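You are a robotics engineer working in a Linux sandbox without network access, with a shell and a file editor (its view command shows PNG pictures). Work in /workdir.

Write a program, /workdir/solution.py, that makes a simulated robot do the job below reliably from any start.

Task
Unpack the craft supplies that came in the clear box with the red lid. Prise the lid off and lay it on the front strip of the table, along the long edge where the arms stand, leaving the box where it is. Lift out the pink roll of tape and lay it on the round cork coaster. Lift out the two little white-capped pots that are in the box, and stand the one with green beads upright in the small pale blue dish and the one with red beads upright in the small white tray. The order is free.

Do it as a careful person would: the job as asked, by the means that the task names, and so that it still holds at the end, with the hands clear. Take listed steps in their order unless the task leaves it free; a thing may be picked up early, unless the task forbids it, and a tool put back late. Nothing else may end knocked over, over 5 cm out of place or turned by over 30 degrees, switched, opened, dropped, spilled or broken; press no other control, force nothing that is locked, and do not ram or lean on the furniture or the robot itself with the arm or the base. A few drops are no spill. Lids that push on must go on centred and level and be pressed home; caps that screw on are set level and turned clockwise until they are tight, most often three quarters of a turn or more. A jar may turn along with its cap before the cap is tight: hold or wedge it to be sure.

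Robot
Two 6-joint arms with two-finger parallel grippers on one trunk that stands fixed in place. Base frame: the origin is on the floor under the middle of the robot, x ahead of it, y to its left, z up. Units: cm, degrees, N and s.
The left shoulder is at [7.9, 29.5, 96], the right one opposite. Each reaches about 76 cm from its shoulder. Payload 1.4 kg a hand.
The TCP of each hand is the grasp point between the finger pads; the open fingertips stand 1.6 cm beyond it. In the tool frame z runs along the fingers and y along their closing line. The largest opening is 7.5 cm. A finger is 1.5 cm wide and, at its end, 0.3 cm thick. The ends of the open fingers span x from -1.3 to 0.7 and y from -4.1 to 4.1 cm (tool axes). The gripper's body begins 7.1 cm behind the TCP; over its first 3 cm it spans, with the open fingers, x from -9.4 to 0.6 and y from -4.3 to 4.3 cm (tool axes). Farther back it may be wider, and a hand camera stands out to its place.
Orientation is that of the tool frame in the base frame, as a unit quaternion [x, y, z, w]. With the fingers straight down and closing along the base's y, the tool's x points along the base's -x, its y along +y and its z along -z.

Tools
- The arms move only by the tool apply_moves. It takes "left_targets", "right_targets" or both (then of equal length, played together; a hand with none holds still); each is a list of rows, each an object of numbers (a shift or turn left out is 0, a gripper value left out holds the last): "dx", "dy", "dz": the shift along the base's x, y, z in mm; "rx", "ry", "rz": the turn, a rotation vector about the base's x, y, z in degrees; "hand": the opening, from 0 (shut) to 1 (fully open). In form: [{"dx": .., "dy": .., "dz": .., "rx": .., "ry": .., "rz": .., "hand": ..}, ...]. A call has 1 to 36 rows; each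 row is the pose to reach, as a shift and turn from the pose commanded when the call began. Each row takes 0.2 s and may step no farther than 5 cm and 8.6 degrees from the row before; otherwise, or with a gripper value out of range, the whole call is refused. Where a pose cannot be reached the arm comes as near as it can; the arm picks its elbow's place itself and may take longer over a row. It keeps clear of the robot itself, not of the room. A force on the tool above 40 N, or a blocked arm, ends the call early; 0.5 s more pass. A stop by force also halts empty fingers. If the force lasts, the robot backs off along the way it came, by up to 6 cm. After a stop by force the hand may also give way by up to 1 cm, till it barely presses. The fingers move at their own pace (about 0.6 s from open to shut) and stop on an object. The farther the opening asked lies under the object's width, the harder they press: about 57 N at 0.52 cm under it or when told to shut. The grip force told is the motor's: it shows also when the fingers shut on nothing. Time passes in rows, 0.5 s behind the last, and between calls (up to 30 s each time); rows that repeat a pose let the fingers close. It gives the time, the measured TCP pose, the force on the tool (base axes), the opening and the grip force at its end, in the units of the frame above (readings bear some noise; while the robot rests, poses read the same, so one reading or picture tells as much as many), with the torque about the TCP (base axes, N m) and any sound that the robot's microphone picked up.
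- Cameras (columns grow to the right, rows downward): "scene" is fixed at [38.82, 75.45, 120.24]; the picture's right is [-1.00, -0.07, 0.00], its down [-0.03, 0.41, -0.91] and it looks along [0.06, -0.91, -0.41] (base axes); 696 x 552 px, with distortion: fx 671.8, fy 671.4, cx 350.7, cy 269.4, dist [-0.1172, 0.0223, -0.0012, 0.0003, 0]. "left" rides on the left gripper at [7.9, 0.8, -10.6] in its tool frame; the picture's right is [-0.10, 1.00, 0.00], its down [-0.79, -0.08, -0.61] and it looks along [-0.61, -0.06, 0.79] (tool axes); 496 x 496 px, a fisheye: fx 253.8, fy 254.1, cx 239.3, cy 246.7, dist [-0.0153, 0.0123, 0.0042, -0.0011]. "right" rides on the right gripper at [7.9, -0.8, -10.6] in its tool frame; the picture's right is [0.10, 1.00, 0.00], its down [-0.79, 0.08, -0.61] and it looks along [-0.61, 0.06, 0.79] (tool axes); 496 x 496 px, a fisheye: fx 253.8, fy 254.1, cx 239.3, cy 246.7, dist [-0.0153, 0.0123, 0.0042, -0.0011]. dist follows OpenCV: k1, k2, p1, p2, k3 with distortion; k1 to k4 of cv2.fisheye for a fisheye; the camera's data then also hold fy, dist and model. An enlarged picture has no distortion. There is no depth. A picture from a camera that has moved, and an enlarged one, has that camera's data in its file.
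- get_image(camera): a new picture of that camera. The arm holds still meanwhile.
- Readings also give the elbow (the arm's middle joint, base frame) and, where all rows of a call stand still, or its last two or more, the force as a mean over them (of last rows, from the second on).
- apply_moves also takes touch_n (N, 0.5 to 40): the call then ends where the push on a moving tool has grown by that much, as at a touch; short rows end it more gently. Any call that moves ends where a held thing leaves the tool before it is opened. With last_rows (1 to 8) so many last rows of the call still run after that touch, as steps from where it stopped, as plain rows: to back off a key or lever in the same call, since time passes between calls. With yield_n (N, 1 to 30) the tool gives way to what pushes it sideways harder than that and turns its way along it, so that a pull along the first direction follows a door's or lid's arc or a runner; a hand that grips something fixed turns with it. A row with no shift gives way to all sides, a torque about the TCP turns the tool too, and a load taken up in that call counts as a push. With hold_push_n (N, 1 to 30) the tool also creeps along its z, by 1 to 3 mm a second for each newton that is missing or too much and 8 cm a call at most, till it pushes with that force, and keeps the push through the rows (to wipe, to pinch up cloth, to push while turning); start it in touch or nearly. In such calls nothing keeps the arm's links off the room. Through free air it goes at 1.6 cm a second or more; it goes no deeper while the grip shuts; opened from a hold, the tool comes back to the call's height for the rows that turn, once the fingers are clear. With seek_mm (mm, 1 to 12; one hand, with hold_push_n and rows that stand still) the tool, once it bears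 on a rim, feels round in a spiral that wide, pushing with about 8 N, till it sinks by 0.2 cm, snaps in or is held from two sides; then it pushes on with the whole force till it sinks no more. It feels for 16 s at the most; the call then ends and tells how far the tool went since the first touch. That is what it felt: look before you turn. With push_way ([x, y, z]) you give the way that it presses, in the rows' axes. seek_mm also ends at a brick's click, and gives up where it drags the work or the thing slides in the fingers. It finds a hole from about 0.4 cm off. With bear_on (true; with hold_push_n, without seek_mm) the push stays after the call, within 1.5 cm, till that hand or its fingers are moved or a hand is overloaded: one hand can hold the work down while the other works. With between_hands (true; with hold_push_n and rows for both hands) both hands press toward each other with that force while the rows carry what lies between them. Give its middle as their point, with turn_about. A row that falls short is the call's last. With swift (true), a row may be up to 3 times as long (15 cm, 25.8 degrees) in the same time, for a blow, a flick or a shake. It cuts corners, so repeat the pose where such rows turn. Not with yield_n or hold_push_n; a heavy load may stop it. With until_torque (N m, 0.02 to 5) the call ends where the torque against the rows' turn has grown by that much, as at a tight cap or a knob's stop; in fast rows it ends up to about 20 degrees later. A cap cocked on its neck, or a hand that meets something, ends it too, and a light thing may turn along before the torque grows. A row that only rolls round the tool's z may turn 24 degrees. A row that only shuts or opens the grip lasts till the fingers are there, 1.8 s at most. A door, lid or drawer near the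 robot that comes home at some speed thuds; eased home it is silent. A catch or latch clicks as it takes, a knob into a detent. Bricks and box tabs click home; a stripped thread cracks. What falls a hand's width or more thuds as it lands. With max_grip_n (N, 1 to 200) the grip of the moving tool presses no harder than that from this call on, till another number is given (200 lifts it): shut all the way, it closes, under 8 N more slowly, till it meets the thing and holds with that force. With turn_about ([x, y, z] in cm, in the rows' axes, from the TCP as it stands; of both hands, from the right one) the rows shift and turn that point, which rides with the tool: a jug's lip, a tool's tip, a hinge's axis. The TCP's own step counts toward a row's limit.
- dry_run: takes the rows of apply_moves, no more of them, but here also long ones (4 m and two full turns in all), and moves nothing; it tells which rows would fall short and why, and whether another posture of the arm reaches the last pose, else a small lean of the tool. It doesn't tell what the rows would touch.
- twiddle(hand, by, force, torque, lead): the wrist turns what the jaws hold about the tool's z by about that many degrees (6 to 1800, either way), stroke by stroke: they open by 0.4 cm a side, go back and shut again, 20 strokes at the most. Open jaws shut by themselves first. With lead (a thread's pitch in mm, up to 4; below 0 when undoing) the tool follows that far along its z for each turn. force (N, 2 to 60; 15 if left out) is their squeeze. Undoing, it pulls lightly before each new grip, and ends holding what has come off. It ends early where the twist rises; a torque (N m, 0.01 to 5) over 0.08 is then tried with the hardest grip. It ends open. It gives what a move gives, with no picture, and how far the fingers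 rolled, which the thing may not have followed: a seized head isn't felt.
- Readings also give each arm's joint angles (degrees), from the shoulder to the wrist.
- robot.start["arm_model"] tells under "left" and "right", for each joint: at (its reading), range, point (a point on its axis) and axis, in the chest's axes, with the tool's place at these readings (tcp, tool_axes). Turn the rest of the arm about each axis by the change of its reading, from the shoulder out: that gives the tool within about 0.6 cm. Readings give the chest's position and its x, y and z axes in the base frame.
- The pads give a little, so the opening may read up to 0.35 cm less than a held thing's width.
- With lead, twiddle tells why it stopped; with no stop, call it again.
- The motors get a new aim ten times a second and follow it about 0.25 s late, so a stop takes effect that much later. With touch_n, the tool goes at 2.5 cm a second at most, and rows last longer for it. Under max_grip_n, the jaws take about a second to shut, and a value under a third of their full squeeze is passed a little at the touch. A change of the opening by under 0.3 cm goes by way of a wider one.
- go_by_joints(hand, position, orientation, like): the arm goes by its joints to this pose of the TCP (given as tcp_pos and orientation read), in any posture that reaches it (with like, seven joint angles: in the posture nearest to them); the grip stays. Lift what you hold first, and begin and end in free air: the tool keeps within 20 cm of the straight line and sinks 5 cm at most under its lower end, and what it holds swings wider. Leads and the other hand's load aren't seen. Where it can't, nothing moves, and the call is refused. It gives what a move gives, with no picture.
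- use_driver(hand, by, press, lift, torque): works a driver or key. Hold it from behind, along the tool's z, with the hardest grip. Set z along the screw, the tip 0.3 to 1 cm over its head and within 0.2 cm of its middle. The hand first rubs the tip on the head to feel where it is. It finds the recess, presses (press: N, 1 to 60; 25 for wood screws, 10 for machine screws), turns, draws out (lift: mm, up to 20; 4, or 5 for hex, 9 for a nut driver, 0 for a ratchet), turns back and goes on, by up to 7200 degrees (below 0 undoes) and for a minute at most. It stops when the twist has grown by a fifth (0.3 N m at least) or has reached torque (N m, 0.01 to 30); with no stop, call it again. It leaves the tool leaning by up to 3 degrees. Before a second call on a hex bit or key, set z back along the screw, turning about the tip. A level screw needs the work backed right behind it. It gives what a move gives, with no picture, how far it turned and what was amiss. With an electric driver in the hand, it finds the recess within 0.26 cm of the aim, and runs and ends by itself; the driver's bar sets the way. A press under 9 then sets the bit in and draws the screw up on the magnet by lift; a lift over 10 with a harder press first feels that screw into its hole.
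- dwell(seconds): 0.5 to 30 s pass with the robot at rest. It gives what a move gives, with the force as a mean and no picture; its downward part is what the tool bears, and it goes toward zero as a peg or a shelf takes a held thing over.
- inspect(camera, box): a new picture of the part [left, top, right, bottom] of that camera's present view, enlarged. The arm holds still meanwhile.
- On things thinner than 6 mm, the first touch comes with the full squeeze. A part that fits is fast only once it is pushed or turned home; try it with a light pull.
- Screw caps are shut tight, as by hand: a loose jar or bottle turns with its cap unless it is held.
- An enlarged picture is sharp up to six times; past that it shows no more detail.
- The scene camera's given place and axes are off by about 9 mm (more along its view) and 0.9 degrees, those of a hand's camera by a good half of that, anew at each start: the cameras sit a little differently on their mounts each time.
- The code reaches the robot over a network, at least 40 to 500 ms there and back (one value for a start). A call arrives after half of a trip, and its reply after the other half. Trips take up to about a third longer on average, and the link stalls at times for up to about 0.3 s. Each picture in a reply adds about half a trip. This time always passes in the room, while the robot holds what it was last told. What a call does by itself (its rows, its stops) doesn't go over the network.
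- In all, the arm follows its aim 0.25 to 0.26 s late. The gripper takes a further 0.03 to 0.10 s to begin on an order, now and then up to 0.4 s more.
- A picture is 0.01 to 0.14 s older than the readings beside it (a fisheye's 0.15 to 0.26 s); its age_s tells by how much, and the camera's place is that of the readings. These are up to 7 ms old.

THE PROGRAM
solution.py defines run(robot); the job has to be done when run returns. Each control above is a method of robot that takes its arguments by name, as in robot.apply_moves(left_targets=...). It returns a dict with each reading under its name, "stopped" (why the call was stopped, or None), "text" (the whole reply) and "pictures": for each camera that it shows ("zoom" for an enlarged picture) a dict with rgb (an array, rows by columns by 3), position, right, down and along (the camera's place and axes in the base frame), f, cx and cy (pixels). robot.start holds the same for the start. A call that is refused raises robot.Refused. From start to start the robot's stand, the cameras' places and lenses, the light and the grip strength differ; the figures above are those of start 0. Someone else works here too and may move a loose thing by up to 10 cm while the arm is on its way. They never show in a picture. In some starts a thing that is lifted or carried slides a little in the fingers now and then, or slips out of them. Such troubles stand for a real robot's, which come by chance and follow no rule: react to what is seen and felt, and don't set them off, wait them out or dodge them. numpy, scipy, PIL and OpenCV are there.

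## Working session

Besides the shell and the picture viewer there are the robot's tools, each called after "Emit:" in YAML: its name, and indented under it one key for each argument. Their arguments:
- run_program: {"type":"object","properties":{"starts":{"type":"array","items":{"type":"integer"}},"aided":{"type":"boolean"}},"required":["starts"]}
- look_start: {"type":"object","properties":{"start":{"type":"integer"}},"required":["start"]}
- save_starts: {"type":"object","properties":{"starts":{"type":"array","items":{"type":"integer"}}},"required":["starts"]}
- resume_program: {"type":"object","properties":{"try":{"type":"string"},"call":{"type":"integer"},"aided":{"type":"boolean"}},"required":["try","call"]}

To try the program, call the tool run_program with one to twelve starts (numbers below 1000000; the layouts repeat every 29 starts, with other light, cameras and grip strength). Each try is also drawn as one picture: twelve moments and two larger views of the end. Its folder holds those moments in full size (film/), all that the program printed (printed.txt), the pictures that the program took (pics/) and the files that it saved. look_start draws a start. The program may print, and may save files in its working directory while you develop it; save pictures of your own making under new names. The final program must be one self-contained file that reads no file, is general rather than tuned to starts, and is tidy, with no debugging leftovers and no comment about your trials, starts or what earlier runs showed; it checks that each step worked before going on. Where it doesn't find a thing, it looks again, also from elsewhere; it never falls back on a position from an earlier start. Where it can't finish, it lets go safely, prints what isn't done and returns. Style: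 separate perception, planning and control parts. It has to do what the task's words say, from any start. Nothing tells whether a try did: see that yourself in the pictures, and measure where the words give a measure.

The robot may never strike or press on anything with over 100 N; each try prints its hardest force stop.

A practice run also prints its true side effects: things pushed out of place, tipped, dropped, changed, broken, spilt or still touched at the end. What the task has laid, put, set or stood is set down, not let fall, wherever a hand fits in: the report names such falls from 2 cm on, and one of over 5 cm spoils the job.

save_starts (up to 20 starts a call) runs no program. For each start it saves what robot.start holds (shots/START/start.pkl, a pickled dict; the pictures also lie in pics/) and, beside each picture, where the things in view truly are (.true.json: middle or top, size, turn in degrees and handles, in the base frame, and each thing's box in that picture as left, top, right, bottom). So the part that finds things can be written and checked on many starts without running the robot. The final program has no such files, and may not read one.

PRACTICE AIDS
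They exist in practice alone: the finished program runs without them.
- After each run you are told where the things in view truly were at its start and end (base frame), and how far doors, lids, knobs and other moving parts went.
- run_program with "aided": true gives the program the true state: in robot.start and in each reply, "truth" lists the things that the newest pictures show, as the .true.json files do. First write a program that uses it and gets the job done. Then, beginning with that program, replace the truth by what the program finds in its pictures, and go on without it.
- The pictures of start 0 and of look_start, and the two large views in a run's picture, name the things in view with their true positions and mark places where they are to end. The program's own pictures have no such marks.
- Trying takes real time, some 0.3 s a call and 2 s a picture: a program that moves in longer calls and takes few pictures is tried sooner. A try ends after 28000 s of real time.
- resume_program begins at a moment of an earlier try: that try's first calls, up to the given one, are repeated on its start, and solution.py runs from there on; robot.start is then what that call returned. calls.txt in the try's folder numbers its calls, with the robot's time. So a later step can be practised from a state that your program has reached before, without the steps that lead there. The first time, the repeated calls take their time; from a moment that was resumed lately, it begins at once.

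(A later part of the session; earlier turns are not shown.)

```bash
cd /workdir; cat > /tmp/a.py <<'E'
import json,pickle,numpy as np,cv2
for s in range(29):
    T={}
    for c in ['scene','left','right']:
        for t in json.load(open(f'shots/{s}/pics/000_{c}.true.json'))['things']:
            T[t['name']]=t
    d=pickle.load(open(f'shots/{s}/start.pkl','rb'))
    print('---',s,d['left_tcp_pos'],d['right_tcp_pos'],d['pictures']['scene']['position'],d['pictures']['scene']['along'],d['pictures']['scene']['f'],d['chest position'])
    for n in ['food box','lid','roll of washi tape','pot of green drills','pot of red drills','round cork coaster','small glazed dish','white drill tray']:
        t=T.get(n)
        print('   ',n,t and (t['centre'],t['size'],t['yaw'],t['foot_top_z']))
    print('    others',[(n,T[n]['centre'][:2]) for n in T if n not in ['food box','lid','roll of washi tape','pot of green drills','pot of red drills','round cork coaster','small glazed dish','white drill tray']])
ims=[pickle.load(open(f'shots/{s}/start.pkl','rb'))['pictures']['scene']['rgb'] for s in range(29)]
for k in range(0,29,6):
    g=ims[k:k+6]
    while len(g)<6:g.append(g[0]*0)
    cv2.imwrite(f'/tmp/m{k}.png',np.vstack([np.hstack(g[:3]),np.hstack(g[3:])])[:,:,::-1])
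E
python3 /tmp/a.py
```

```text
--- 0 [33.43, 21.11, 98.2] [26.97, -4.82, 98.47] [ 38.82  75.45 120.24] [ 0.0635 -0.9083 -0.4134] 671.8 [-0.0, 0.01, 96.0]
    food box ([46.0, 7.0, 77.0], [16.2, 9.0, 6.1], 0.0, [74.0, 80.1])
    lid ([46.0, 7.0, 79.9], [17.0, 9.8, 1.7], 0.0, [79.1, 80.8])
    roll of washi tape ([41.5, 7.0, 75.1], [4.4, 4.2, 1.5], -90.0, [74.4, 75.9])
    pot of green drills ([46.2, 7.0, 76.6], [2.7, 2.7, 4.5], -90.0, [74.4, 78.9])
    pot of red drills ([50.8, 7.0, 76.6], [2.7, 2.7, 4.5], -90.0, [74.4, 78.9])
    round cork coaster ([58.0, -5.0, 74.2], [8.2, 8.2, 0.5], -90.0, [74.0, 74.5])
    small glazed dish ([60.2, 7.2, 74.8], [8.2, 8.0, 1.6], -90.0, [74.0, 75.6])
    white drill tray ([62.0, 18.5, 74.5], [8.8, 4.8, 1.1], -96.0, [74.0, 75.1])
    others [('pink drill pen', [57.0, 17.5]), ('multi-placer of the pink drill pen', [57.3, 11.5]), ('lid of the clear wax pot', [61.5, 33.5]), ('piece of pink wax', [61.5, 33.5]), ('clear wax pot', [61.5, 33.5])]
--- 1 [31.05, 12.56, 95.72] [30.75, -12.63, 95.74] [ -3.76 -62.68 116.46] [ 0.4959  0.8043 -0.3276] 671.8 [0.03, 0.01, 96.0]
    food box ([36.0, -3.0, 77.0], [16.2, 9.0, 6.1], 0.0, [74.0, 80.1])
    lid ([36.0, -3.0, 79.9], [17.0, 9.8, 1.7], 0.0, [79.1, 80.8])
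    roll of washi tape ([31.5, -3.0, 75.1], [4.4, 4.2, 1.5], -90.0, [74.4, 75.9])
    pot of green drills ([36.2, -3.0, 76.6], [2.7, 2.7, 4.5], -90.0, [74.4, 78.9])
    pot of red drills ([40.8, -3.0, 76.6], [2.7, 2.7, 4.5], -90.0, [74.4, 78.9])
    round cork coaster ([48.0, -15.0, 74.2], [8.2, 8.2, 0.5], -90.0, [74.0, 74.5])
    small glazed dish ([50.2, -2.8, 74.8], [8.2, 8.0, 1.6], -90.0, [74.0, 75.6])
    white drill tray ([52.0, 8.5, 74.5], [8.8, 4.8, 1.1], -96.0, [74.0, 75.1])
    others [('pink drill pen', [47.0, 7.5]), ('lid of the clear wax pot', [51.5, 23.5]), ('piece of pink wax', [51.5, 23.5]), ('clear wax pot', [51.5, 23.5]), ('multi-placer of the pink drill pen', [47.3, 1.5])]
--- 2 [33.96, 19.98, 95.74] [25.85, -8.44, 99.04] [  38.06 -102.44  122.24] [ 0.0385  0.953  -0.3007] 671.8 [-0.01, -0.0, 96.0]
    food box ([46.0, 2.0, 77.0], [16.2, 9.0, 6.1], 0.0, [74.0, 80.1])
    lid ([46.0, 2.0, 79.9], [17.0, 9.8, 1.7], 0.0, [79.1, 80.8])
    roll of washi tape ([41.5, 2.0, 75.1], [4.4, 4.2, 1.5], -90.0, [74.4, 75.9])
    pot of green drills ([46.2, 2.0, 76.6], [2.7, 2.7, 4.5], -90.0, [74.4, 78.9])
    pot of red drills ([50.8, 2.0, 76.6], [2.7, 2.7, 4.5], -90.0, [74.4, 78.9])
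    round cork coaster ([58.0, -10.0, 74.2], [8.2, 8.2, 0.5], -90.0, [74.0, 74.5])
    small glazed dish ([60.2, 2.2, 74.8], [8.2, 8.0, 1.6], -90.0, [74.0, 75.6])
    white drill tray ([62.0, 13.5, 74.5], [8.8, 4.8, 1.1], -96.0, [74.0, 75.1])
    others [('pink drill pen', [57.0, 12.5]), ('lid of the clear wax pot', [61.5, 28.5]), ('piece of pink wax', [61.5, 28.5]), ('clear wax pot', [61.5, 28.5]), ('cream drawstring pouch', [64.8, 37.8])]
--- 3 [25.92, 8.16, 101.68] [33.9, -20.13, 95.7] [107.54 -80.74 124.65] [-0.6013  0.72   -0.3463] 671.8 [-0.0, 0.0, 96.0]
    food box ([41.0, -3.0, 77.0], [16.2, 9.0, 6.1], 0.0, [74.0, 80.1])
    lid ([41.0, -3.0, 79.9], [17.0, 9.8, 1.7], 0.0, [79.1, 80.8])
    roll of washi tape ([36.5, -3.0, 75.1], [4.4, 4.2, 1.5], -90.0, [74.4, 75.9])
    pot of green drills ([41.2, -3.0, 76.6], [2.7, 2.7, 4.5], -90.0, [74.4, 78.9])
    pot of red drills ([45.8, -3.0, 76.6], [2.7, 2.7, 4.5], -90.0, [74.4, 78.9])
    round cork coaster ([53.0, -15.0, 74.2], [8.2, 8.2, 0.5], -90.0, [74.0, 74.5])
    small glazed dish ([55.2, -2.8, 74.8], [8.2, 8.0, 1.6], -90.0, [74.0, 75.6])
    white drill tray ([57.0, 8.5, 74.5], [8.8, 4.8, 1.1], -96.0, [74.0, 75.1])
    others [('blue drill pen', [53.5, -35.0]), ('multi-placer of the blue drill pen', [52.2, -40.9]), ('pink drill pen', [52.0, 7.5]), ('red flat-backed gem', [53.7, -44.3]), ('green flat-backed gem', [55.6, -44.6]), ('blue flat-backed gem', [54.1, -47.0]), ('green drill tray', [55.0, -47.0]), ('lid of the clear wax pot', [54.8, 19.0])]
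--- 4 [31.17, 12.02, 95.74] [31.34, -11.14, 95.73] [ 21.95 -69.85 107.04] [ 0.1463  0.9547 -0.2593] 671.8 [-0.02, 0.0, 95.99]
    food box ([36.0, 2.0, 77.0], [16.2, 9.0, 6.1], 0.0, [74.0, 80.1])
    lid ([36.0, 2.0, 79.9], [17.0, 9.8, 1.7], 0.0, [79.1, 80.8])
    roll of washi tape ([31.5, 2.0, 75.1], [4.4, 4.2, 1.5], -90.0, [74.4, 75.9])
    pot of green drills ([36.2, 2.0, 76.6], [2.7, 2.7, 4.5], -90.0, [74.4, 78.9])
    pot of red drills ([40.8, 2.0, 76.6], [2.7, 2.7, 4.5], -90.0, [74.4, 78.9])
    round cork coaster ([48.0, -10.0, 74.2], [8.2, 8.2, 0.5], -90.0, [74.0, 74.5])
    small glazed dish ([50.2, 2.2, 74.8], [8.2, 8.0, 1.6], -90.0, [74.0, 75.6])
    white drill tray ([52.0, 13.5, 74.5], [8.8, 4.8, 1.1], -96.0, [74.0, 75.1])
    others [('pink drill pen', [47.0, 12.5]), ('multi-placer of the pink drill pen', [47.3, 6.5]), ('lid of the clear wax pot', [51.5, 28.5]), ('piece of pink wax', [51.5, 28.5]), ('clear wax pot', [49.8, 24.0]), ('blue drill pen', [48.5, -30.0])]
--- 5 [34.16, 19.54, 97.76] [31.72, -10.08, 95.75] [ 21.16 -64.33 120.18] [ 0.2155  0.884  -0.4148] 671.8 [-0.0, 0.0, 96.0]
    food box ([41.0, 2.0, 77.0], [16.2, 9.0, 6.1], 0.0, [74.0, 80.1])
    lid ([41.0, 2.0, 79.9], [17.0, 9.8, 1.7], 0.0, [79.1, 80.8])
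    roll of washi tape ([36.5, 2.0, 75.1], [4.4, 4.2, 1.5], -90.0, [74.4, 75.9])
    pot of green drills ([41.2, 2.0, 76.6], [2.7, 2.7, 4.5], -90.0, [74.4, 78.9])
    pot of red drills ([45.8, 2.0, 76.6], [2.7, 2.7, 4.5], -90.0, [74.4, 78.9])
    round cork coaster ([53.0, -10.0, 74.2], [8.2, 8.2, 0.5], -90.0, [74.0, 74.5])
    small glazed dish ([55.2, 2.2, 74.8], [8.2, 8.0, 1.6], -90.0, [74.0, 75.6])
    white drill tray ([57.0, 13.5, 74.5], [8.8, 4.8, 1.1], -96.0, [74.0, 75.1])
    others [('pink drill pen', [52.0, 12.5]), ('lid of the clear wax pot', [56.5, 28.5]), ('piece of pink wax', [56.5, 28.5]), ('clear wax pot', [56.5, 28.5]), ('blue drill pen', [53.5, -30.0])]
--- 6 [29.07, 16.17, 99.94] [26.41, -6.49, 101.11] [ 72.17 -58.9  109.6 ] [-0.389   0.8702 -0.3025] 632.5 [-0.01, 0.01, 96.01]
    food box ([46.0, 7.0, 77.0], [16.2, 9.0, 6.1], 0.0, [74.0, 80.1])
    lid ([46.0, 7.0, 79.9], [17.0, 9.8, 1.7], 0.0, [79.1, 80.8])
    roll of washi tape ([41.5, 7.0, 75.1], [4.4, 4.2, 1.5], -90.0, [74.4, 75.9])
    pot of green drills ([46.2, 7.0, 76.6], [2.7, 2.7, 4.5], -90.0, [74.4, 78.9])
    pot of red drills ([50.8, 7.0, 76.6], [2.7, 2.7, 4.5], -90.0, [74.4, 78.9])
    round cork coaster ([58.0, -5.0, 74.2], [8.2, 8.2, 0.5], -90.0, [74.0, 74.5])
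    small glazed dish ([60.2, 7.2, 74.8], [8.2, 8.0, 1.6], -90.0, [74.0, 75.6])
    white drill tray ([62.0, 18.5, 74.5], [8.8, 4.8, 1.1], -96.0, [74.0, 75.1])
    others [('pink drill pen', [57.0, 17.5]), ('lid of the clear wax pot', [61.5, 33.5]), ('piece of pink wax', [61.5, 33.5]), ('clear wax pot', [61.5, 33.5])]
--- 7 [25.05, 10.67, 102.33] [36.48, -23.26, 95.7] [ 34.19 -76.21 110.27] [-0.018   0.9595 -0.2813] 671.8 [-0.0, 0.0, 96.0]
    food box ([36.0, -3.0, 77.0], [16.2, 9.0, 6.1], 0.0, [74.0, 80.1])
    lid ([36.0, -3.0, 79.9], [17.0, 9.8, 1.7], 0.0, [79.1, 80.8])
    roll of washi tape ([31.5, -3.0, 75.1], [4.4, 4.2, 1.5], -90.0, [74.4, 75.9])
    pot of green drills ([36.2, -3.0, 76.6], [2.7, 2.7, 4.5], -90.0, [74.4, 78.9])
    pot of red drills ([40.8, -3.0, 76.6], [2.7, 2.7, 4.5], -90.0, [74.4, 78.9])
    round cork coaster ([48.0, -15.0, 74.2], [8.2, 8.2, 0.5], -90.0, [74.0, 74.5])
    small glazed dish ([50.2, -2.8, 74.8], [8.2, 8.0, 1.6], -90.0, [74.0, 75.6])
    white drill tray ([52.0, 8.5, 74.5], [8.8, 4.8, 1.1], -96.0, [74.0, 75.1])
    others [('blue drill pen', [48.5, -35.0]), ('multi-placer of the blue drill pen', [47.2, -40.9]), ('multi-placer of the pink drill pen', [47.3, 1.5]), ('green drill tray', [50.0, -47.0]), ('pink drill pen', [47.0, 7.5]), ('lid of the clear wax pot', [49.8, 19.0]), ('piece of pink wax', [49.8, 19.0]), ('clear wax pot', [49.8, 19.0])]
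--- 8 [31.1, 11.62, 95.76] [30.59, -13.38, 95.73] [ 65.19 -64.73 115.71] [-0.2872  0.8781 -0.3826] 638.2 [-0.01, 0.01, 96.01]
    food box ([46.0, 2.0, 77.0], [16.2, 9.0, 6.1], 0.0, [74.0, 80.1])
    lid ([46.0, 2.0, 79.9], [17.0, 9.8, 1.7], 0.0, [79.1, 80.8])
    roll of washi tape ([41.5, 2.0, 75.1], [4.4, 4.2, 1.5], -90.0, [74.4, 75.9])
    pot of green drills ([46.2, 2.0, 76.6], [2.7, 2.7, 4.5], -90.0, [74.4, 78.9])
    pot of red drills ([50.8, 2.0, 76.6], [2.7, 2.7, 4.5], -90.0, [74.4, 78.9])
    round cork coaster ([58.0, -10.0, 74.2], [8.2, 8.2, 0.5], -90.0, [74.0, 74.5])
    small glazed dish ([60.2, 2.2, 74.8], [8.2, 8.0, 1.6], -90.0, [74.0, 75.6])
    white drill tray ([62.0, 13.5, 74.5], [8.8, 4.8, 1.1], -96.0, [74.0, 75.1])
    others [('pink drill pen', [57.0, 12.5]), ('lid of the clear wax pot', [61.5, 28.5]), ('piece of pink wax', [61.5, 28.5]), ('clear wax pot', [61.5, 28.5]), ('blue drill pen', [58.5, -30.0])]
--- 9 [30.5, 13.49, 95.73] [30.82, -12.55, 95.76] [ 73.61 -63.16 116.69] [-0.43    0.8061 -0.4067] 615.3 [-0.0, -0.01, 96.0]
    food box ([41.0, -3.0, 77.0], [16.2, 9.0, 6.1], 0.0, [74.0, 80.1])
    lid ([41.0, -3.0, 79.9], [17.0, 9.8, 1.7], 0.0, [79.1, 80.8])
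    roll of washi tape ([36.5, -3.0, 75.1], [4.4, 4.2, 1.5], -90.0, [74.4, 75.9])
    pot of green drills ([41.2, -3.0, 76.6], [2.7, 2.7, 4.5], -90.0, [74.4, 78.9])
    pot of red drills ([45.8, -3.0, 76.6], [2.7, 2.7, 4.5], -90.0, [74.4, 78.9])
    round cork coaster ([53.0, -15.0, 74.2], [8.2, 8.2, 0.5], -90.0, [74.0, 74.5])
    small glazed dish ([55.2, -2.8, 74.8], [8.2, 8.0, 1.6], -90.0, [74.0, 75.6])
    white drill tray ([57.0, 8.5, 74.5], [8.8, 4.8, 1.1], -96.0, [74.0, 75.1])
    others [('pink drill pen', [52.0, 7.5]), ('lid of the clear wax pot', [56.5, 23.5]), ('piece of pink wax', [56.5, 23.5]), ('clear wax pot', [56.5, 23.5]), ('blue drill pen', [53.5, -35.0])]
--- 10 [31.11, 12.38, 95.76] [30.95, -12.19, 95.73] [ 51.61 -67.18 111.36] [-0.2467  0.9044 -0.3481] 671.8 [-0.03, -0.0, 95.99]
    food box ([36.0, 2.0, 77.0], [16.2, 9.0, 6.1], 0.0, [74.0, 80.1])
    lid ([36.0, 2.0, 79.9], [17.0, 9.8, 1.7], 0.0, [79.1, 80.8])
    roll of washi tape ([31.5, 2.0, 75.1], [4.4, 4.2, 1.5], -90.0, [74.4, 75.9])
    pot of green drills ([36.2, 2.0, 76.6], [2.7, 2.7, 4.5], -90.0, [74.4, 78.9])
    pot of red drills ([40.8, 2.0, 76.6], [2.7, 2.7, 4.5], -90.0, [74.4, 78.9])
    round cork coaster ([48.0, -10.0, 74.2], [8.2, 8.2, 0.5], -90.0, [74.0, 74.5])
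    small glazed dish ([50.2, 2.2, 74.8], [8.2, 8.0, 1.6], -90.0, [74.0, 75.6])
    white drill tray ([52.0, 13.5, 74.5], [8.8, 4.8, 1.1], -96.0, [74.0, 75.1])
    others [('pink drill pen', [47.0, 12.5]), ('multi-placer of the pink drill pen', [47.3, 6.5]), ('lid of the clear wax pot', [51.5, 28.5]), ('piece of pink wax', [51.5, 28.5]), ('clear wax pot', [49.8, 24.0]), ('blue drill pen', [48.5, -30.0])]
--- 11 [31.09, 12.09, 95.77] [31.63, -10.38, 98.52] [ 71.82 -97.48 121.74] [-0.3012  0.902  -0.3092] 671.8 [-0.01, 0.01, 96.0]
    food box ([41.0, 2.0, 77.0], [16.2, 9.0, 6.1], 0.0, [74.0, 80.1])
    lid ([41.0, 2.0, 79.9], [17.0, 9.8, 1.7], 0.0, [79.1, 80.8])
    roll of washi tape ([36.5, 2.0, 75.1], [4.4, 4.2, 1.5], -90.0, [74.4, 75.9])
    pot of green drills ([41.2, 2.0, 76.6], [2.7, 2.7, 4.5], -90.0, [74.4, 78.9])
    pot of red drills ([45.8, 2.0, 76.6], [2.7, 2.7, 4.5], -90.0, [74.4, 78.9])
    round cork coaster ([53.0, -10.0, 74.2], [8.2, 8.2, 0.5], -90.0, [74.0, 74.5])
    small glazed dish ([55.2, 2.2, 74.8], [8.2, 8.0, 1.6], -90.0, [74.0, 75.6])
    white drill tray ([57.0, 13.5, 74.5], [8.8, 4.8, 1.1], -96.0, [74.0, 75.1])
    others [('pink drill pen', [52.0, 12.5]), ('lid of the clear wax pot', [56.5, 28.5]), ('piece of pink wax', [56.5, 28.5]), ('clear wax pot', [56.5, 28.5]), ('blue drill pen', [53.5, -30.0])]
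--- 12 [28.91, 16.78, 98.38] [26.82, -5.28, 95.65] [ 33.52 -60.32 121.63] [ 0.1118  0.8961 -0.4296] 671.8 [0.01, 0.0, 96.0]
    food box ([46.0, 7.0, 77.0], [16.2, 9.0, 6.1], 0.0, [74.0, 80.1])
    lid ([46.0, 7.0, 79.9], [17.0, 9.8, 1.7], 0.0, [79.1, 80.8])
    roll of washi tape ([41.5, 7.0, 75.1], [4.4, 4.2, 1.5], -90.0, [74.4, 75.9])
    pot of green drills ([46.2, 7.0, 76.6], [2.7, 2.7, 4.5], -90.0, [74.4, 78.9])
    pot of red drills ([50.8, 7.0, 76.6], [2.7, 2.7, 4.5], -90.0, [74.4, 78.9])
    round cork coaster ([58.0, -5.0, 74.2], [8.2, 8.2, 0.5], -90.0, [74.0, 74.5])
    small glazed dish ([60.2, 7.2, 74.8], [8.2, 8.0, 1.6], -90.0, [74.0, 75.6])
    white drill tray ([62.0, 18.5, 74.5], [8.8, 4.8, 1.1], -96.0, [74.0, 75.1])
    others [('pink drill pen', [57.0, 17.5]), ('multi-placer of the pink drill pen', [57.3, 11.5]), ('lid of the clear wax pot', [61.5, 33.5]), ('piece of pink wax', [61.5, 33.5]), ('clear wax pot', [59.8, 29.0]), ('blue drill pen', [58.5, -25.0])]
--- 13 [25.99, 7.96, 98.77] [30.88, -12.8, 100.53] [ 27.73 -75.31 107.88] [ 0.0701  0.9584 -0.2767] 671.8 [-0.0, -0.01, 95.99]
    food box ([36.0, -3.0, 77.0], [16.2, 9.0, 6.1], 0.0, [74.0, 80.1])
    lid ([36.0, -3.0, 79.9], [17.0, 9.8, 1.7], 0.0, [79.1, 80.8])
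    roll of washi tape ([31.5, -3.0, 75.1], [4.4, 4.2, 1.5], -90.0, [74.4, 75.9])
    pot of green drills ([36.2, -3.0, 76.6], [2.7, 2.7, 4.5], -90.0, [74.4, 78.9])
    pot of red drills ([40.8, -3.0, 76.6], [2.7, 2.7, 4.5], -90.0, [74.4, 78.9])
    round cork coaster ([48.0, -15.0, 74.2], [8.2, 8.2, 0.5], -90.0, [74.0, 74.5])
    small glazed dish ([50.2, -2.8, 74.8], [8.2, 8.0, 1.6], -90.0, [74.0, 75.6])
    white drill tray ([52.0, 8.5, 74.5], [8.8, 4.8, 1.1], -96.0, [74.0, 75.1])
    others [('pink drill pen', [47.0, 7.5]), ('multi-placer of the pink drill pen', [47.3, 1.5]), ('lid of the clear wax pot', [51.5, 23.5]), ('piece of pink wax', [51.5, 23.5]), ('clear wax pot', [51.5, 23.5])]
--- 14 [34.68, 18.32, 95.74] [32.09, -8.96, 95.75] [ 99.41 -43.88 106.68] [-0.7124  0.6469 -0.2719] 612.5 [-0.0, -0.0, 96.01]
    food box ([46.0, 2.0, 77.0], [16.2, 9.0, 6.1], 0.0, [74.0, 80.1])
    lid ([46.0, 2.0, 79.9], [17.0, 9.8, 1.7], 0.0, [79.1, 80.8])
    roll of washi tape ([41.5, 2.0, 75.1], [4.4, 4.2, 1.5], -90.0, [74.4, 75.9])
    pot of green drills ([46.2, 2.0, 76.6], [2.7, 2.7, 4.5], -90.0, [74.4, 78.9])
    pot of red drills ([50.8, 2.0, 76.6], [2.7, 2.7, 4.5], -90.0, [74.4, 78.9])
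    round cork coaster ([58.0, -10.0, 74.2], [8.2, 8.2, 0.5], -90.0, [74.0, 74.5])
    small glazed dish ([60.2, 2.2, 74.8], [8.2, 8.0, 1.6], -90.0, [74.0, 75.6])
    white drill tray ([62.0, 13.5, 74.5], [8.8, 4.8, 1.1], -96.0, [74.0, 75.1])
    others [('pink drill pen', [57.0, 12.5]), ('lid of the clear wax pot', [61.5, 28.5]), ('piece of pink wax', [61.5, 28.5]), ('clear wax pot', [61.5, 28.5]), ('blue drill pen', [58.5, -30.0])]
--- 15 [32.04, 9.92, 95.74] [30.55, -13.42, 97.94] [ 82.87 -57.36 115.14] [-0.5357  0.7489 -0.3902] 611.6 [0.0, 0.01, 96.01]
    food box ([41.0, -3.0, 77.0], [16.2, 9.0, 6.1], 0.0, [74.0, 80.1])
    lid ([41.0, -3.0, 79.9], [17.0, 9.8, 1.7], 0.0, [79.1, 80.8])
    roll of washi tape ([36.5, -3.0, 75.1], [4.4, 4.2, 1.5], -90.0, [74.4, 75.9])
    pot of green drills ([41.2, -3.0, 76.6], [2.7, 2.7, 4.5], -90.0, [74.4, 78.9])
    pot of red drills ([45.8, -3.0, 76.6], [2.7, 2.7, 4.5], -90.0, [74.4, 78.9])
    round cork coaster ([53.0, -15.0, 74.2], [8.2, 8.2, 0.5], -90.0, [74.0, 74.5])
    small glazed dish ([55.2, -2.8, 74.8], [8.2, 8.0, 1.6], -90.0, [74.0, 75.6])
    white drill tray ([57.0, 8.5, 74.5], [8.8, 4.8, 1.1], -96.0, [74.0, 75.1])
    others [('pink drill pen', [52.0, 7.5]), ('lid of the clear wax pot', [56.5, 23.5]), ('piece of pink wax', [56.5, 23.5]), ('clear wax pot', [56.5, 23.5]), ('blue drill pen', [53.5, -35.0])]
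--- 16 [34.54, 18.85, 95.74] [25.01, -10.7, 102.21] [ 51.54 -68.   107.48] [-0.2465  0.9325 -0.264 ] 655.9 [-0.01, 0.0, 96.02]
    food box ([36.0, 2.0, 77.0], [16.2, 9.0, 6.1], 0.0, [74.0, 80.1])
    lid ([36.0, 2.0, 79.9], [17.0, 9.8, 1.7], 0.0, [79.1, 80.8])
    roll of washi tape ([31.5, 2.0, 75.1], [4.4, 4.2, 1.5], -90.0, [74.4, 75.9])
    pot of green drills ([36.2, 2.0, 76.6], [2.7, 2.7, 4.5], -90.0, [74.4, 78.9])
    pot of red drills ([40.8, 2.0, 76.6], [2.7, 2.7, 4.5], -90.0, [74.4, 78.9])
    round cork coaster ([48.0, -10.0, 74.2], [8.2, 8.2, 0.5], -90.0, [74.0, 74.5])
    small glazed dish ([50.2, 2.2, 74.8], [8.2, 8.0, 1.6], -90.0, [74.0, 75.6])
    white drill tray ([52.0, 13.5, 74.5], [8.8, 4.8, 1.1], -96.0, [74.0, 75.1])
    others [('pink drill pen', [47.0, 12.5]), ('lid of the clear wax pot', [51.5, 28.5]), ('piece of pink wax', [51.5, 28.5]), ('clear wax pot', [51.5, 28.5]), ('cream drawstring pouch', [54.8, 37.8])]
--- 17 [36.74, 22.3, 95.73] [26.14, -7.53, 98.3] [ 68.38 -58.24 121.6 ] [-0.3765  0.7953 -0.4751] 615.3 [0.01, -0.0, 96.01]
    food box ([41.0, 2.0, 77.0], [16.2, 9.0, 6.1], 0.0, [74.0, 80.1])
    lid ([41.0, 2.0, 79.9], [17.0, 9.8, 1.7], 0.0, [79.1, 80.8])
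    roll of washi tape ([36.5, 2.0, 75.1], [4.4, 4.2, 1.5], -90.0, [74.4, 75.9])
    pot of green drills ([41.2, 2.0, 76.6], [2.7, 2.7, 4.5], -90.0, [74.4, 78.9])
    pot of red drills ([45.8, 2.0, 76.6], [2.7, 2.7, 4.5], -90.0, [74.4, 78.9])
    round cork coaster ([53.0, -10.0, 74.2], [8.2, 8.2, 0.5], -90.0, [74.0, 74.5])
    small glazed dish ([55.2, 2.2, 74.8], [8.2, 8.0, 1.6], -90.0, [74.0, 75.6])
    white drill tray ([57.0, 13.5, 74.5], [8.8, 4.8, 1.1], -96.0, [74.0, 75.1])
    others [('lid of the clear wax pot', [56.5, 28.5]), ('pink drill pen', [52.0, 12.5]), ('piece of pink wax', [56.5, 28.5]), ('clear wax pot', [56.5, 28.5]), ('multi-placer of the pink drill pen', [52.3, 6.5])]
--- 18 [34.91, 18.41, 95.66] [26.65, -6.14, 95.72] [ 70.38 -58.72 112.82] [-0.3617  0.8654 -0.3469] 630.5 [0.02, 0.0, 95.99]
    food box ([46.0, 7.0, 77.0], [16.2, 9.0, 6.1], 0.0, [74.0, 80.1])
    lid ([46.0, 7.0, 79.9], [17.0, 9.8, 1.7], 0.0, [79.1, 80.8])
    roll of washi tape ([41.5, 7.0, 75.1], [4.4, 4.2, 1.5], -90.0, [74.4, 75.9])
    pot of green drills ([46.2, 7.0, 76.6], [2.7, 2.7, 4.5], -90.0, [74.4, 78.9])
    pot of red drills ([50.8, 7.0, 76.6], [2.7, 2.7, 4.5], -90.0, [74.4, 78.9])
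    round cork coaster ([58.0, -5.0, 74.2], [8.2, 8.2, 0.5], -90.0, [74.0, 74.5])
    small glazed dish ([60.2, 7.2, 74.8], [8.2, 8.0, 1.6], -90.0, [74.0, 75.6])
    white drill tray ([62.0, 18.5, 74.5], [8.8, 4.8, 1.1], -96.0, [74.0, 75.1])
    others [('pink drill pen', [57.0, 17.5]), ('lid of the clear wax pot', [61.5, 33.5]), ('piece of pink wax', [61.5, 33.5]), ('clear wax pot', [61.5, 33.5]), ('blue drill pen', [58.5, -25.0])]
--- 19 [25.87, 8.7, 101.52] [30.93, -12.65, 95.8] [ 46.84 -73.98 108.63] [-0.1818  0.9344 -0.3065] 671.8 [-0.0, -0.0, 96.0]
    food box ([36.0, -3.0, 77.0], [16.2, 9.0, 6.1], 0.0, [74.0, 80.1])
    lid ([36.0, -3.0, 79.9], [17.0, 9.8, 1.7], 0.0, [79.1, 80.8])
    roll of washi tape ([31.5, -3.0, 75.1], [4.4, 4.2, 1.5], -90.0, [74.4, 75.9])
    pot of green drills ([36.2, -3.0, 76.6], [2.7, 2.7, 4.5], -90.0, [74.4, 78.9])
    pot of red drills ([40.8, -3.0, 76.6], [2.7, 2.7, 4.5], -90.0, [74.4, 78.9])
    round cork coaster ([48.0, -15.0, 74.2], [8.2, 8.2, 0.5], -90.0, [74.0, 74.5])
    small glazed dish ([50.2, -2.8, 74.8], [8.2, 8.0, 1.6], -90.0, [74.0, 75.6])
    white drill tray ([52.0, 8.5, 74.5], [8.8, 4.8, 1.1], -96.0, [74.0, 75.1])
    others [('pink drill pen', [47.0, 7.5]), ('blue drill pen', [48.5, -35.0]), ('lid of the clear wax pot', [51.5, 23.5]), ('piece of pink wax', [51.5, 23.5]), ('clear wax pot', [49.8, 19.0]), ('multi-placer of the blue drill pen', [47.2, -40.9])]
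--- 20 [31.05, 12.58, 98.19] [30.54, -13.35, 95.7] [110.78 -75.92 127.46] [-0.5968  0.71   -0.3739] 671.8 [0.01, -0.0, 96.01]
    food box ([46.0, 2.0, 77.0], [16.2, 9.0, 6.1], 0.0, [74.0, 80.1])
    lid ([46.0, 2.0, 79.9], [17.0, 9.8, 1.7], 0.0, [79.1, 80.8])
    roll of washi tape ([41.5, 2.0, 75.1], [4.4, 4.2, 1.5], -90.0, [74.4, 75.9])
    pot of green drills ([46.2, 2.0, 76.6], [2.7, 2.7, 4.5], -90.0, [74.4, 78.9])
    pot of red drills ([50.8, 2.0, 76.6], [2.7, 2.7, 4.5], -90.0, [74.4, 78.9])
    round cork coaster ([58.0, -10.0, 74.2], [8.2, 8.2, 0.5], -90.0, [74.0, 74.5])
    small glazed dish ([60.2, 2.2, 74.8], [8.2, 8.0, 1.6], -90.0, [74.0, 75.6])
    white drill tray ([62.0, 13.5, 74.5], [8.8, 4.8, 1.1], -96.0, [74.0, 75.1])
    others [('pink drill pen', [57.0, 12.5]), ('lid of the clear wax pot', [61.5, 28.5]), ('piece of pink wax', [61.5, 28.5]), ('clear wax pot', [59.8, 24.0]), ('blue drill pen', [58.5, -30.0]), ('multi-placer of the blue drill pen', [57.2, -35.9])]
--- 21 [30.34, 14.21, 99.66] [28.34, -17.68, 99.59] [ 99.32 -42.55 105.39] [-0.794   0.5531 -0.252 ] 617.1 [-0.01, -0.01, 95.99]
    food box ([41.0, -3.0, 77.0], [16.2, 9.0, 6.1], 0.0, [74.0, 80.1])
    lid ([41.0, -3.0, 79.9], [17.0, 9.8, 1.7], 0.0, [79.1, 80.8])
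    roll of washi tape ([36.5, -3.0, 75.1], [4.4, 4.2, 1.5], -90.0, [74.4, 75.9])
    pot of green drills ([41.2, -3.0, 76.6], [2.7, 2.7, 4.5], -90.0, [74.4, 78.9])
    pot of red drills ([45.8, -3.0, 76.6], [2.7, 2.7, 4.5], -90.0, [74.4, 78.9])
    round cork coaster ([53.0, -15.0, 74.2], [8.2, 8.2, 0.5], -90.0, [74.0, 74.5])
    small glazed dish ([55.2, -2.8, 74.8], [8.2, 8.0, 1.6], -90.0, [74.0, 75.6])
    white drill tray ([57.0, 8.5, 74.5], [8.8, 4.8, 1.1], -96.0, [74.0, 75.1])
    others [('pink drill pen', [52.0, 7.5]), ('lid of the clear wax pot', [56.5, 23.5]), ('piece of pink wax', [56.5, 23.5]), ('clear wax pot', [56.5, 23.5]), ('blue drill pen', [53.5, -35.0])]
--- 22 [30.81, 12.78, 95.77] [31.24, -11.94, 95.74] [ 70.32 -92.99 130.86] [-0.3272  0.8505 -0.4118] 671.8 [-0.0, 0.0, 95.99]
    food box ([36.0, 2.0, 77.0], [16.2, 9.0, 6.1], 0.0, [74.0, 80.1])
    lid ([36.0, 2.0, 79.9], [17.0, 9.8, 1.7], 0.0, [79.1, 80.8])
    roll of washi tape ([31.5, 2.0, 75.1], [4.4, 4.2, 1.5], -90.0, [74.4, 75.9])
    pot of green drills ([36.2, 2.0, 76.6], [2.7, 2.7, 4.5], -90.0, [74.4, 78.9])
    pot of red drills ([40.8, 2.0, 76.6], [2.7, 2.7, 4.5], -90.0, [74.4, 78.9])
    round cork coaster ([48.0, -10.0, 74.2], [8.2, 8.2, 0.5], -90.0, [74.0, 74.5])
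    small glazed dish ([50.2, 2.2, 74.8], [8.2, 8.0, 1.6], -90.0, [74.0, 75.6])
    white drill tray ([52.0, 13.5, 74.5], [8.8, 4.8, 1.1], -96.0, [74.0, 75.1])
    others [('pink drill pen', [47.0, 12.5]), ('multi-placer of the pink drill pen', [47.3, 6.5]), ('lid of the clear wax pot', [51.5, 28.5]), ('piece of pink wax', [51.5, 28.5]), ('clear wax pot', [49.8, 24.0]), ('blue drill pen', [48.5, -30.0])]
--- 23 [28.61, 17.09, 98.98] [30.62, -13.13, 98.0] [  3.06 -58.33 117.57] [ 0.5477  0.764  -0.3411] 671.8 [-0.0, -0.0, 96.0]
    food box ([41.0, 2.0, 77.0], [16.2, 9.0, 6.1], 0.0, [74.0, 80.1])
    lid ([41.0, 2.0, 79.9], [17.0, 9.8, 1.7], 0.0, [79.1, 80.8])
    roll of washi tape ([36.5, 2.0, 75.1], [4.4, 4.2, 1.5], -90.0, [74.4, 75.9])
    pot of green drills ([41.2, 2.0, 76.6], [2.7, 2.7, 4.5], -90.0, [74.4, 78.9])
    pot of red drills ([45.8, 2.0, 76.6], [2.7, 2.7, 4.5], -90.0, [74.4, 78.9])
    round cork coaster ([53.0, -10.0, 74.2], [8.2, 8.2, 0.5], -90.0, [74.0, 74.5])
    small glazed dish ([55.2, 2.2, 74.8], [8.2, 8.0, 1.6], -90.0, [74.0, 75.6])
    white drill tray ([57.0, 13.5, 74.5], [8.8, 4.8, 1.1], -96.0, [74.0, 75.1])
    others [('pink drill pen', [52.0, 12.5]), ('lid of the clear wax pot', [56.5, 28.5]), ('blue drill pen', [53.5, -30.0]), ('piece of pink wax', [56.5, 28.5]), ('clear wax pot', [56.5, 28.5])]
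--- 24 [35.22, 17.84, 95.73] [26.65, -6.15, 95.72] [ 63.5  -62.18 109.2 ] [-0.2757  0.9165 -0.2899] 649.2 [0.01, -0.0, 96.0]
    food box ([46.0, 7.0, 77.0], [16.2, 9.0, 6.1], 0.0, [74.0, 80.1])
    lid ([46.0, 7.0, 79.9], [17.0, 9.8, 1.7], 0.0, [79.1, 80.8])
    roll of washi tape ([41.5, 7.0, 75.1], [4.4, 4.2, 1.5], -90.0, [74.4, 75.9])
    pot of green drills ([46.2, 7.0, 76.6], [2.7, 2.7, 4.5], -90.0, [74.4, 78.9])
    pot of red drills ([50.8, 7.0, 76.6], [2.7, 2.7, 4.5], -90.0, [74.4, 78.9])
    round cork coaster ([58.0, -5.0, 74.2], [8.2, 8.2, 0.5], -90.0, [74.0, 74.5])
    small glazed dish ([60.2, 7.2, 74.8], [8.2, 8.0, 1.6], -90.0, [74.0, 75.6])
    white drill tray ([62.0, 18.5, 74.5], [8.8, 4.8, 1.1], -96.0, [74.0, 75.1])
    others [('pink drill pen', [57.0, 17.5]), ('lid of the clear wax pot', [61.5, 33.5]), ('piece of pink wax', [61.5, 33.5]), ('clear wax pot', [61.5, 33.5]), ('blue drill pen', [58.5, -25.0])]
--- 25 [31.67, 10.07, 95.76] [28.77, -16.72, 100.62] [ 52.06  62.66 120.88] [-0.2547 -0.8456 -0.4692] 671.8 [-0.01, -0.0, 96.0]
    food box ([36.0, -3.0, 77.0], [16.2, 9.0, 6.1], 0.0, [74.0, 80.1])
    lid ([36.0, -3.0, 79.9], [17.0, 9.8, 1.7], 0.0, [79.1, 80.8])
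    roll of washi tape ([31.5, -3.0, 75.1], [4.4, 4.2, 1.5], -90.0, [74.4, 75.9])
    pot of green drills ([36.2, -3.0, 76.6], [2.7, 2.7, 4.5], -90.0, [74.4, 78.9])
    pot of red drills ([40.8, -3.0, 76.6], [2.7, 2.7, 4.5], -90.0, [74.4, 78.9])
    round cork coaster ([48.0, -15.0, 74.2], [8.2, 8.2, 0.5], -90.0, [74.0, 74.5])
    small glazed dish ([50.2, -2.8, 74.8], [8.2, 8.0, 1.6], -90.0, [74.0, 75.6])
    white drill tray ([52.0, 8.5, 74.5], [8.8, 4.8, 1.1], -96.0, [74.0, 75.1])
    others [('pink drill pen', [47.0, 7.5]), ('multi-placer of the pink drill pen', [47.3, 1.5]), ('lid of the clear wax pot', [51.5, 23.5]), ('piece of pink wax', [51.5, 23.5]), ('clear wax pot', [51.5, 23.5])]
--- 26 [34.79, 19.07, 95.73] [25.56, -8.88, 100.72] [ 97.05  50.58 110.92] [-0.69   -0.6519 -0.3147] 645.6 [0.01, -0.01, 96.01]
    food box ([46.0, 2.0, 77.0], [16.2, 9.0, 6.1], 0.0, [74.0, 80.1])
    lid ([46.0, 2.0, 79.9], [17.0, 9.8, 1.7], 0.0, [79.1, 80.8])
    roll of washi tape ([41.5, 2.0, 75.1], [4.4, 4.2, 1.5], -90.0, [74.4, 75.9])
    pot of green drills ([46.2, 2.0, 76.6], [2.7, 2.7, 4.5], -90.0, [74.4, 78.9])
    pot of red drills ([50.8, 2.0, 76.6], [2.7, 2.7, 4.5], -90.0, [74.4, 78.9])
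    round cork coaster ([58.0, -10.0, 74.2], [8.2, 8.2, 0.5], -90.0, [74.0, 74.5])
    small glazed dish ([60.2, 2.2, 74.8], [8.2, 8.0, 1.6], -90.0, [74.0, 75.6])
    white drill tray ([62.0, 13.5, 74.5], [8.8, 4.8, 1.1], -96.0, [74.0, 75.1])
    others [('pink drill pen', [57.0, 12.5]), ('lid of the clear wax pot', [61.5, 28.5]), ('piece of pink wax', [61.5, 28.5]), ('clear wax pot', [61.5, 28.5]), ('multi-placer of the pink drill pen', [57.3, 6.5])]
--- 27 [32.04, 9.75, 95.71] [28.85, -16.81, 99.83] [ 55.81 -72.62 110.52] [-0.23    0.924  -0.3056] 654.4 [-0.02, -0.0, 96.02]
    food box ([41.0, -3.0, 77.0], [16.2, 9.0, 6.1], 0.0, [74.0, 80.1])
    lid ([41.0, -3.0, 79.9], [17.0, 9.8, 1.7], 0.0, [79.1, 80.8])
    roll of washi tape ([36.5, -3.0, 75.1], [4.4, 4.2, 1.5], -90.0, [74.4, 75.9])
    pot of green drills ([41.2, -3.0, 76.6], [2.7, 2.7, 4.5], -90.0, [74.4, 78.9])
    pot of red drills ([45.8, -3.0, 76.6], [2.7, 2.7, 4.5], -90.0, [74.4, 78.9])
    round cork coaster ([53.0, -15.0, 74.2], [8.2, 8.2, 0.5], -90.0, [74.0, 74.5])
    small glazed dish ([55.2, -2.8, 74.8], [8.2, 8.0, 1.6], -90.0, [74.0, 75.6])
    white drill tray ([57.0, 8.5, 74.5], [8.8, 4.8, 1.1], -96.0, [74.0, 75.1])
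    others [('pink drill pen', [52.0, 7.5]), ('multi-placer of the pink drill pen', [52.3, 1.5]), ('lid of the clear wax pot', [56.5, 23.5]), ('piece of pink wax', [56.5, 23.5]), ('clear wax pot', [56.5, 23.5])]
--- 28 [34.76, 18.51, 95.72] [35.44, -17.23, 95.59] [ 81.35 -90.48 126.41] [-0.4177  0.83   -0.3697] 671.8 [0.0, -0.01, 96.0]
    food box ([36.0, 2.0, 77.0], [16.2, 9.0, 6.1], 0.0, [74.0, 80.1])
    lid ([36.0, 2.0, 79.9], [17.0, 9.8, 1.7], 0.0, [79.1, 80.8])
    roll of washi tape ([31.5, 2.0, 75.1], [4.4, 4.2, 1.5], -90.0, [74.4, 75.9])
    pot of green drills ([36.2, 2.0, 76.6], [2.7, 2.7, 4.5], -90.0, [74.4, 78.9])
    pot of red drills ([40.8, 2.0, 76.6], [2.7, 2.7, 4.5], -90.0, [74.4, 78.9])
    round cork coaster ([48.0, -10.0, 74.2], [8.2, 8.2, 0.5], -90.0, [74.0, 74.5])
    small glazed dish ([50.2, 2.2, 74.8], [8.2, 8.0, 1.6], -90.0, [74.0, 75.6])
    white drill tray ([52.0, 13.5, 74.5], [8.8, 4.8, 1.1], -96.0, [74.0, 75.1])
    others [('pink drill pen', [47.0, 12.5]), ('lid of the clear wax pot', [51.5, 28.5]), ('piece of pink wax', [51.5, 28.5]), ('clear wax pot', [49.8, 24.0]), ('blue drill pen', [48.5, -30.0]), ('multi-placer of the pink drill pen', [47.3, 6.5])]
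```

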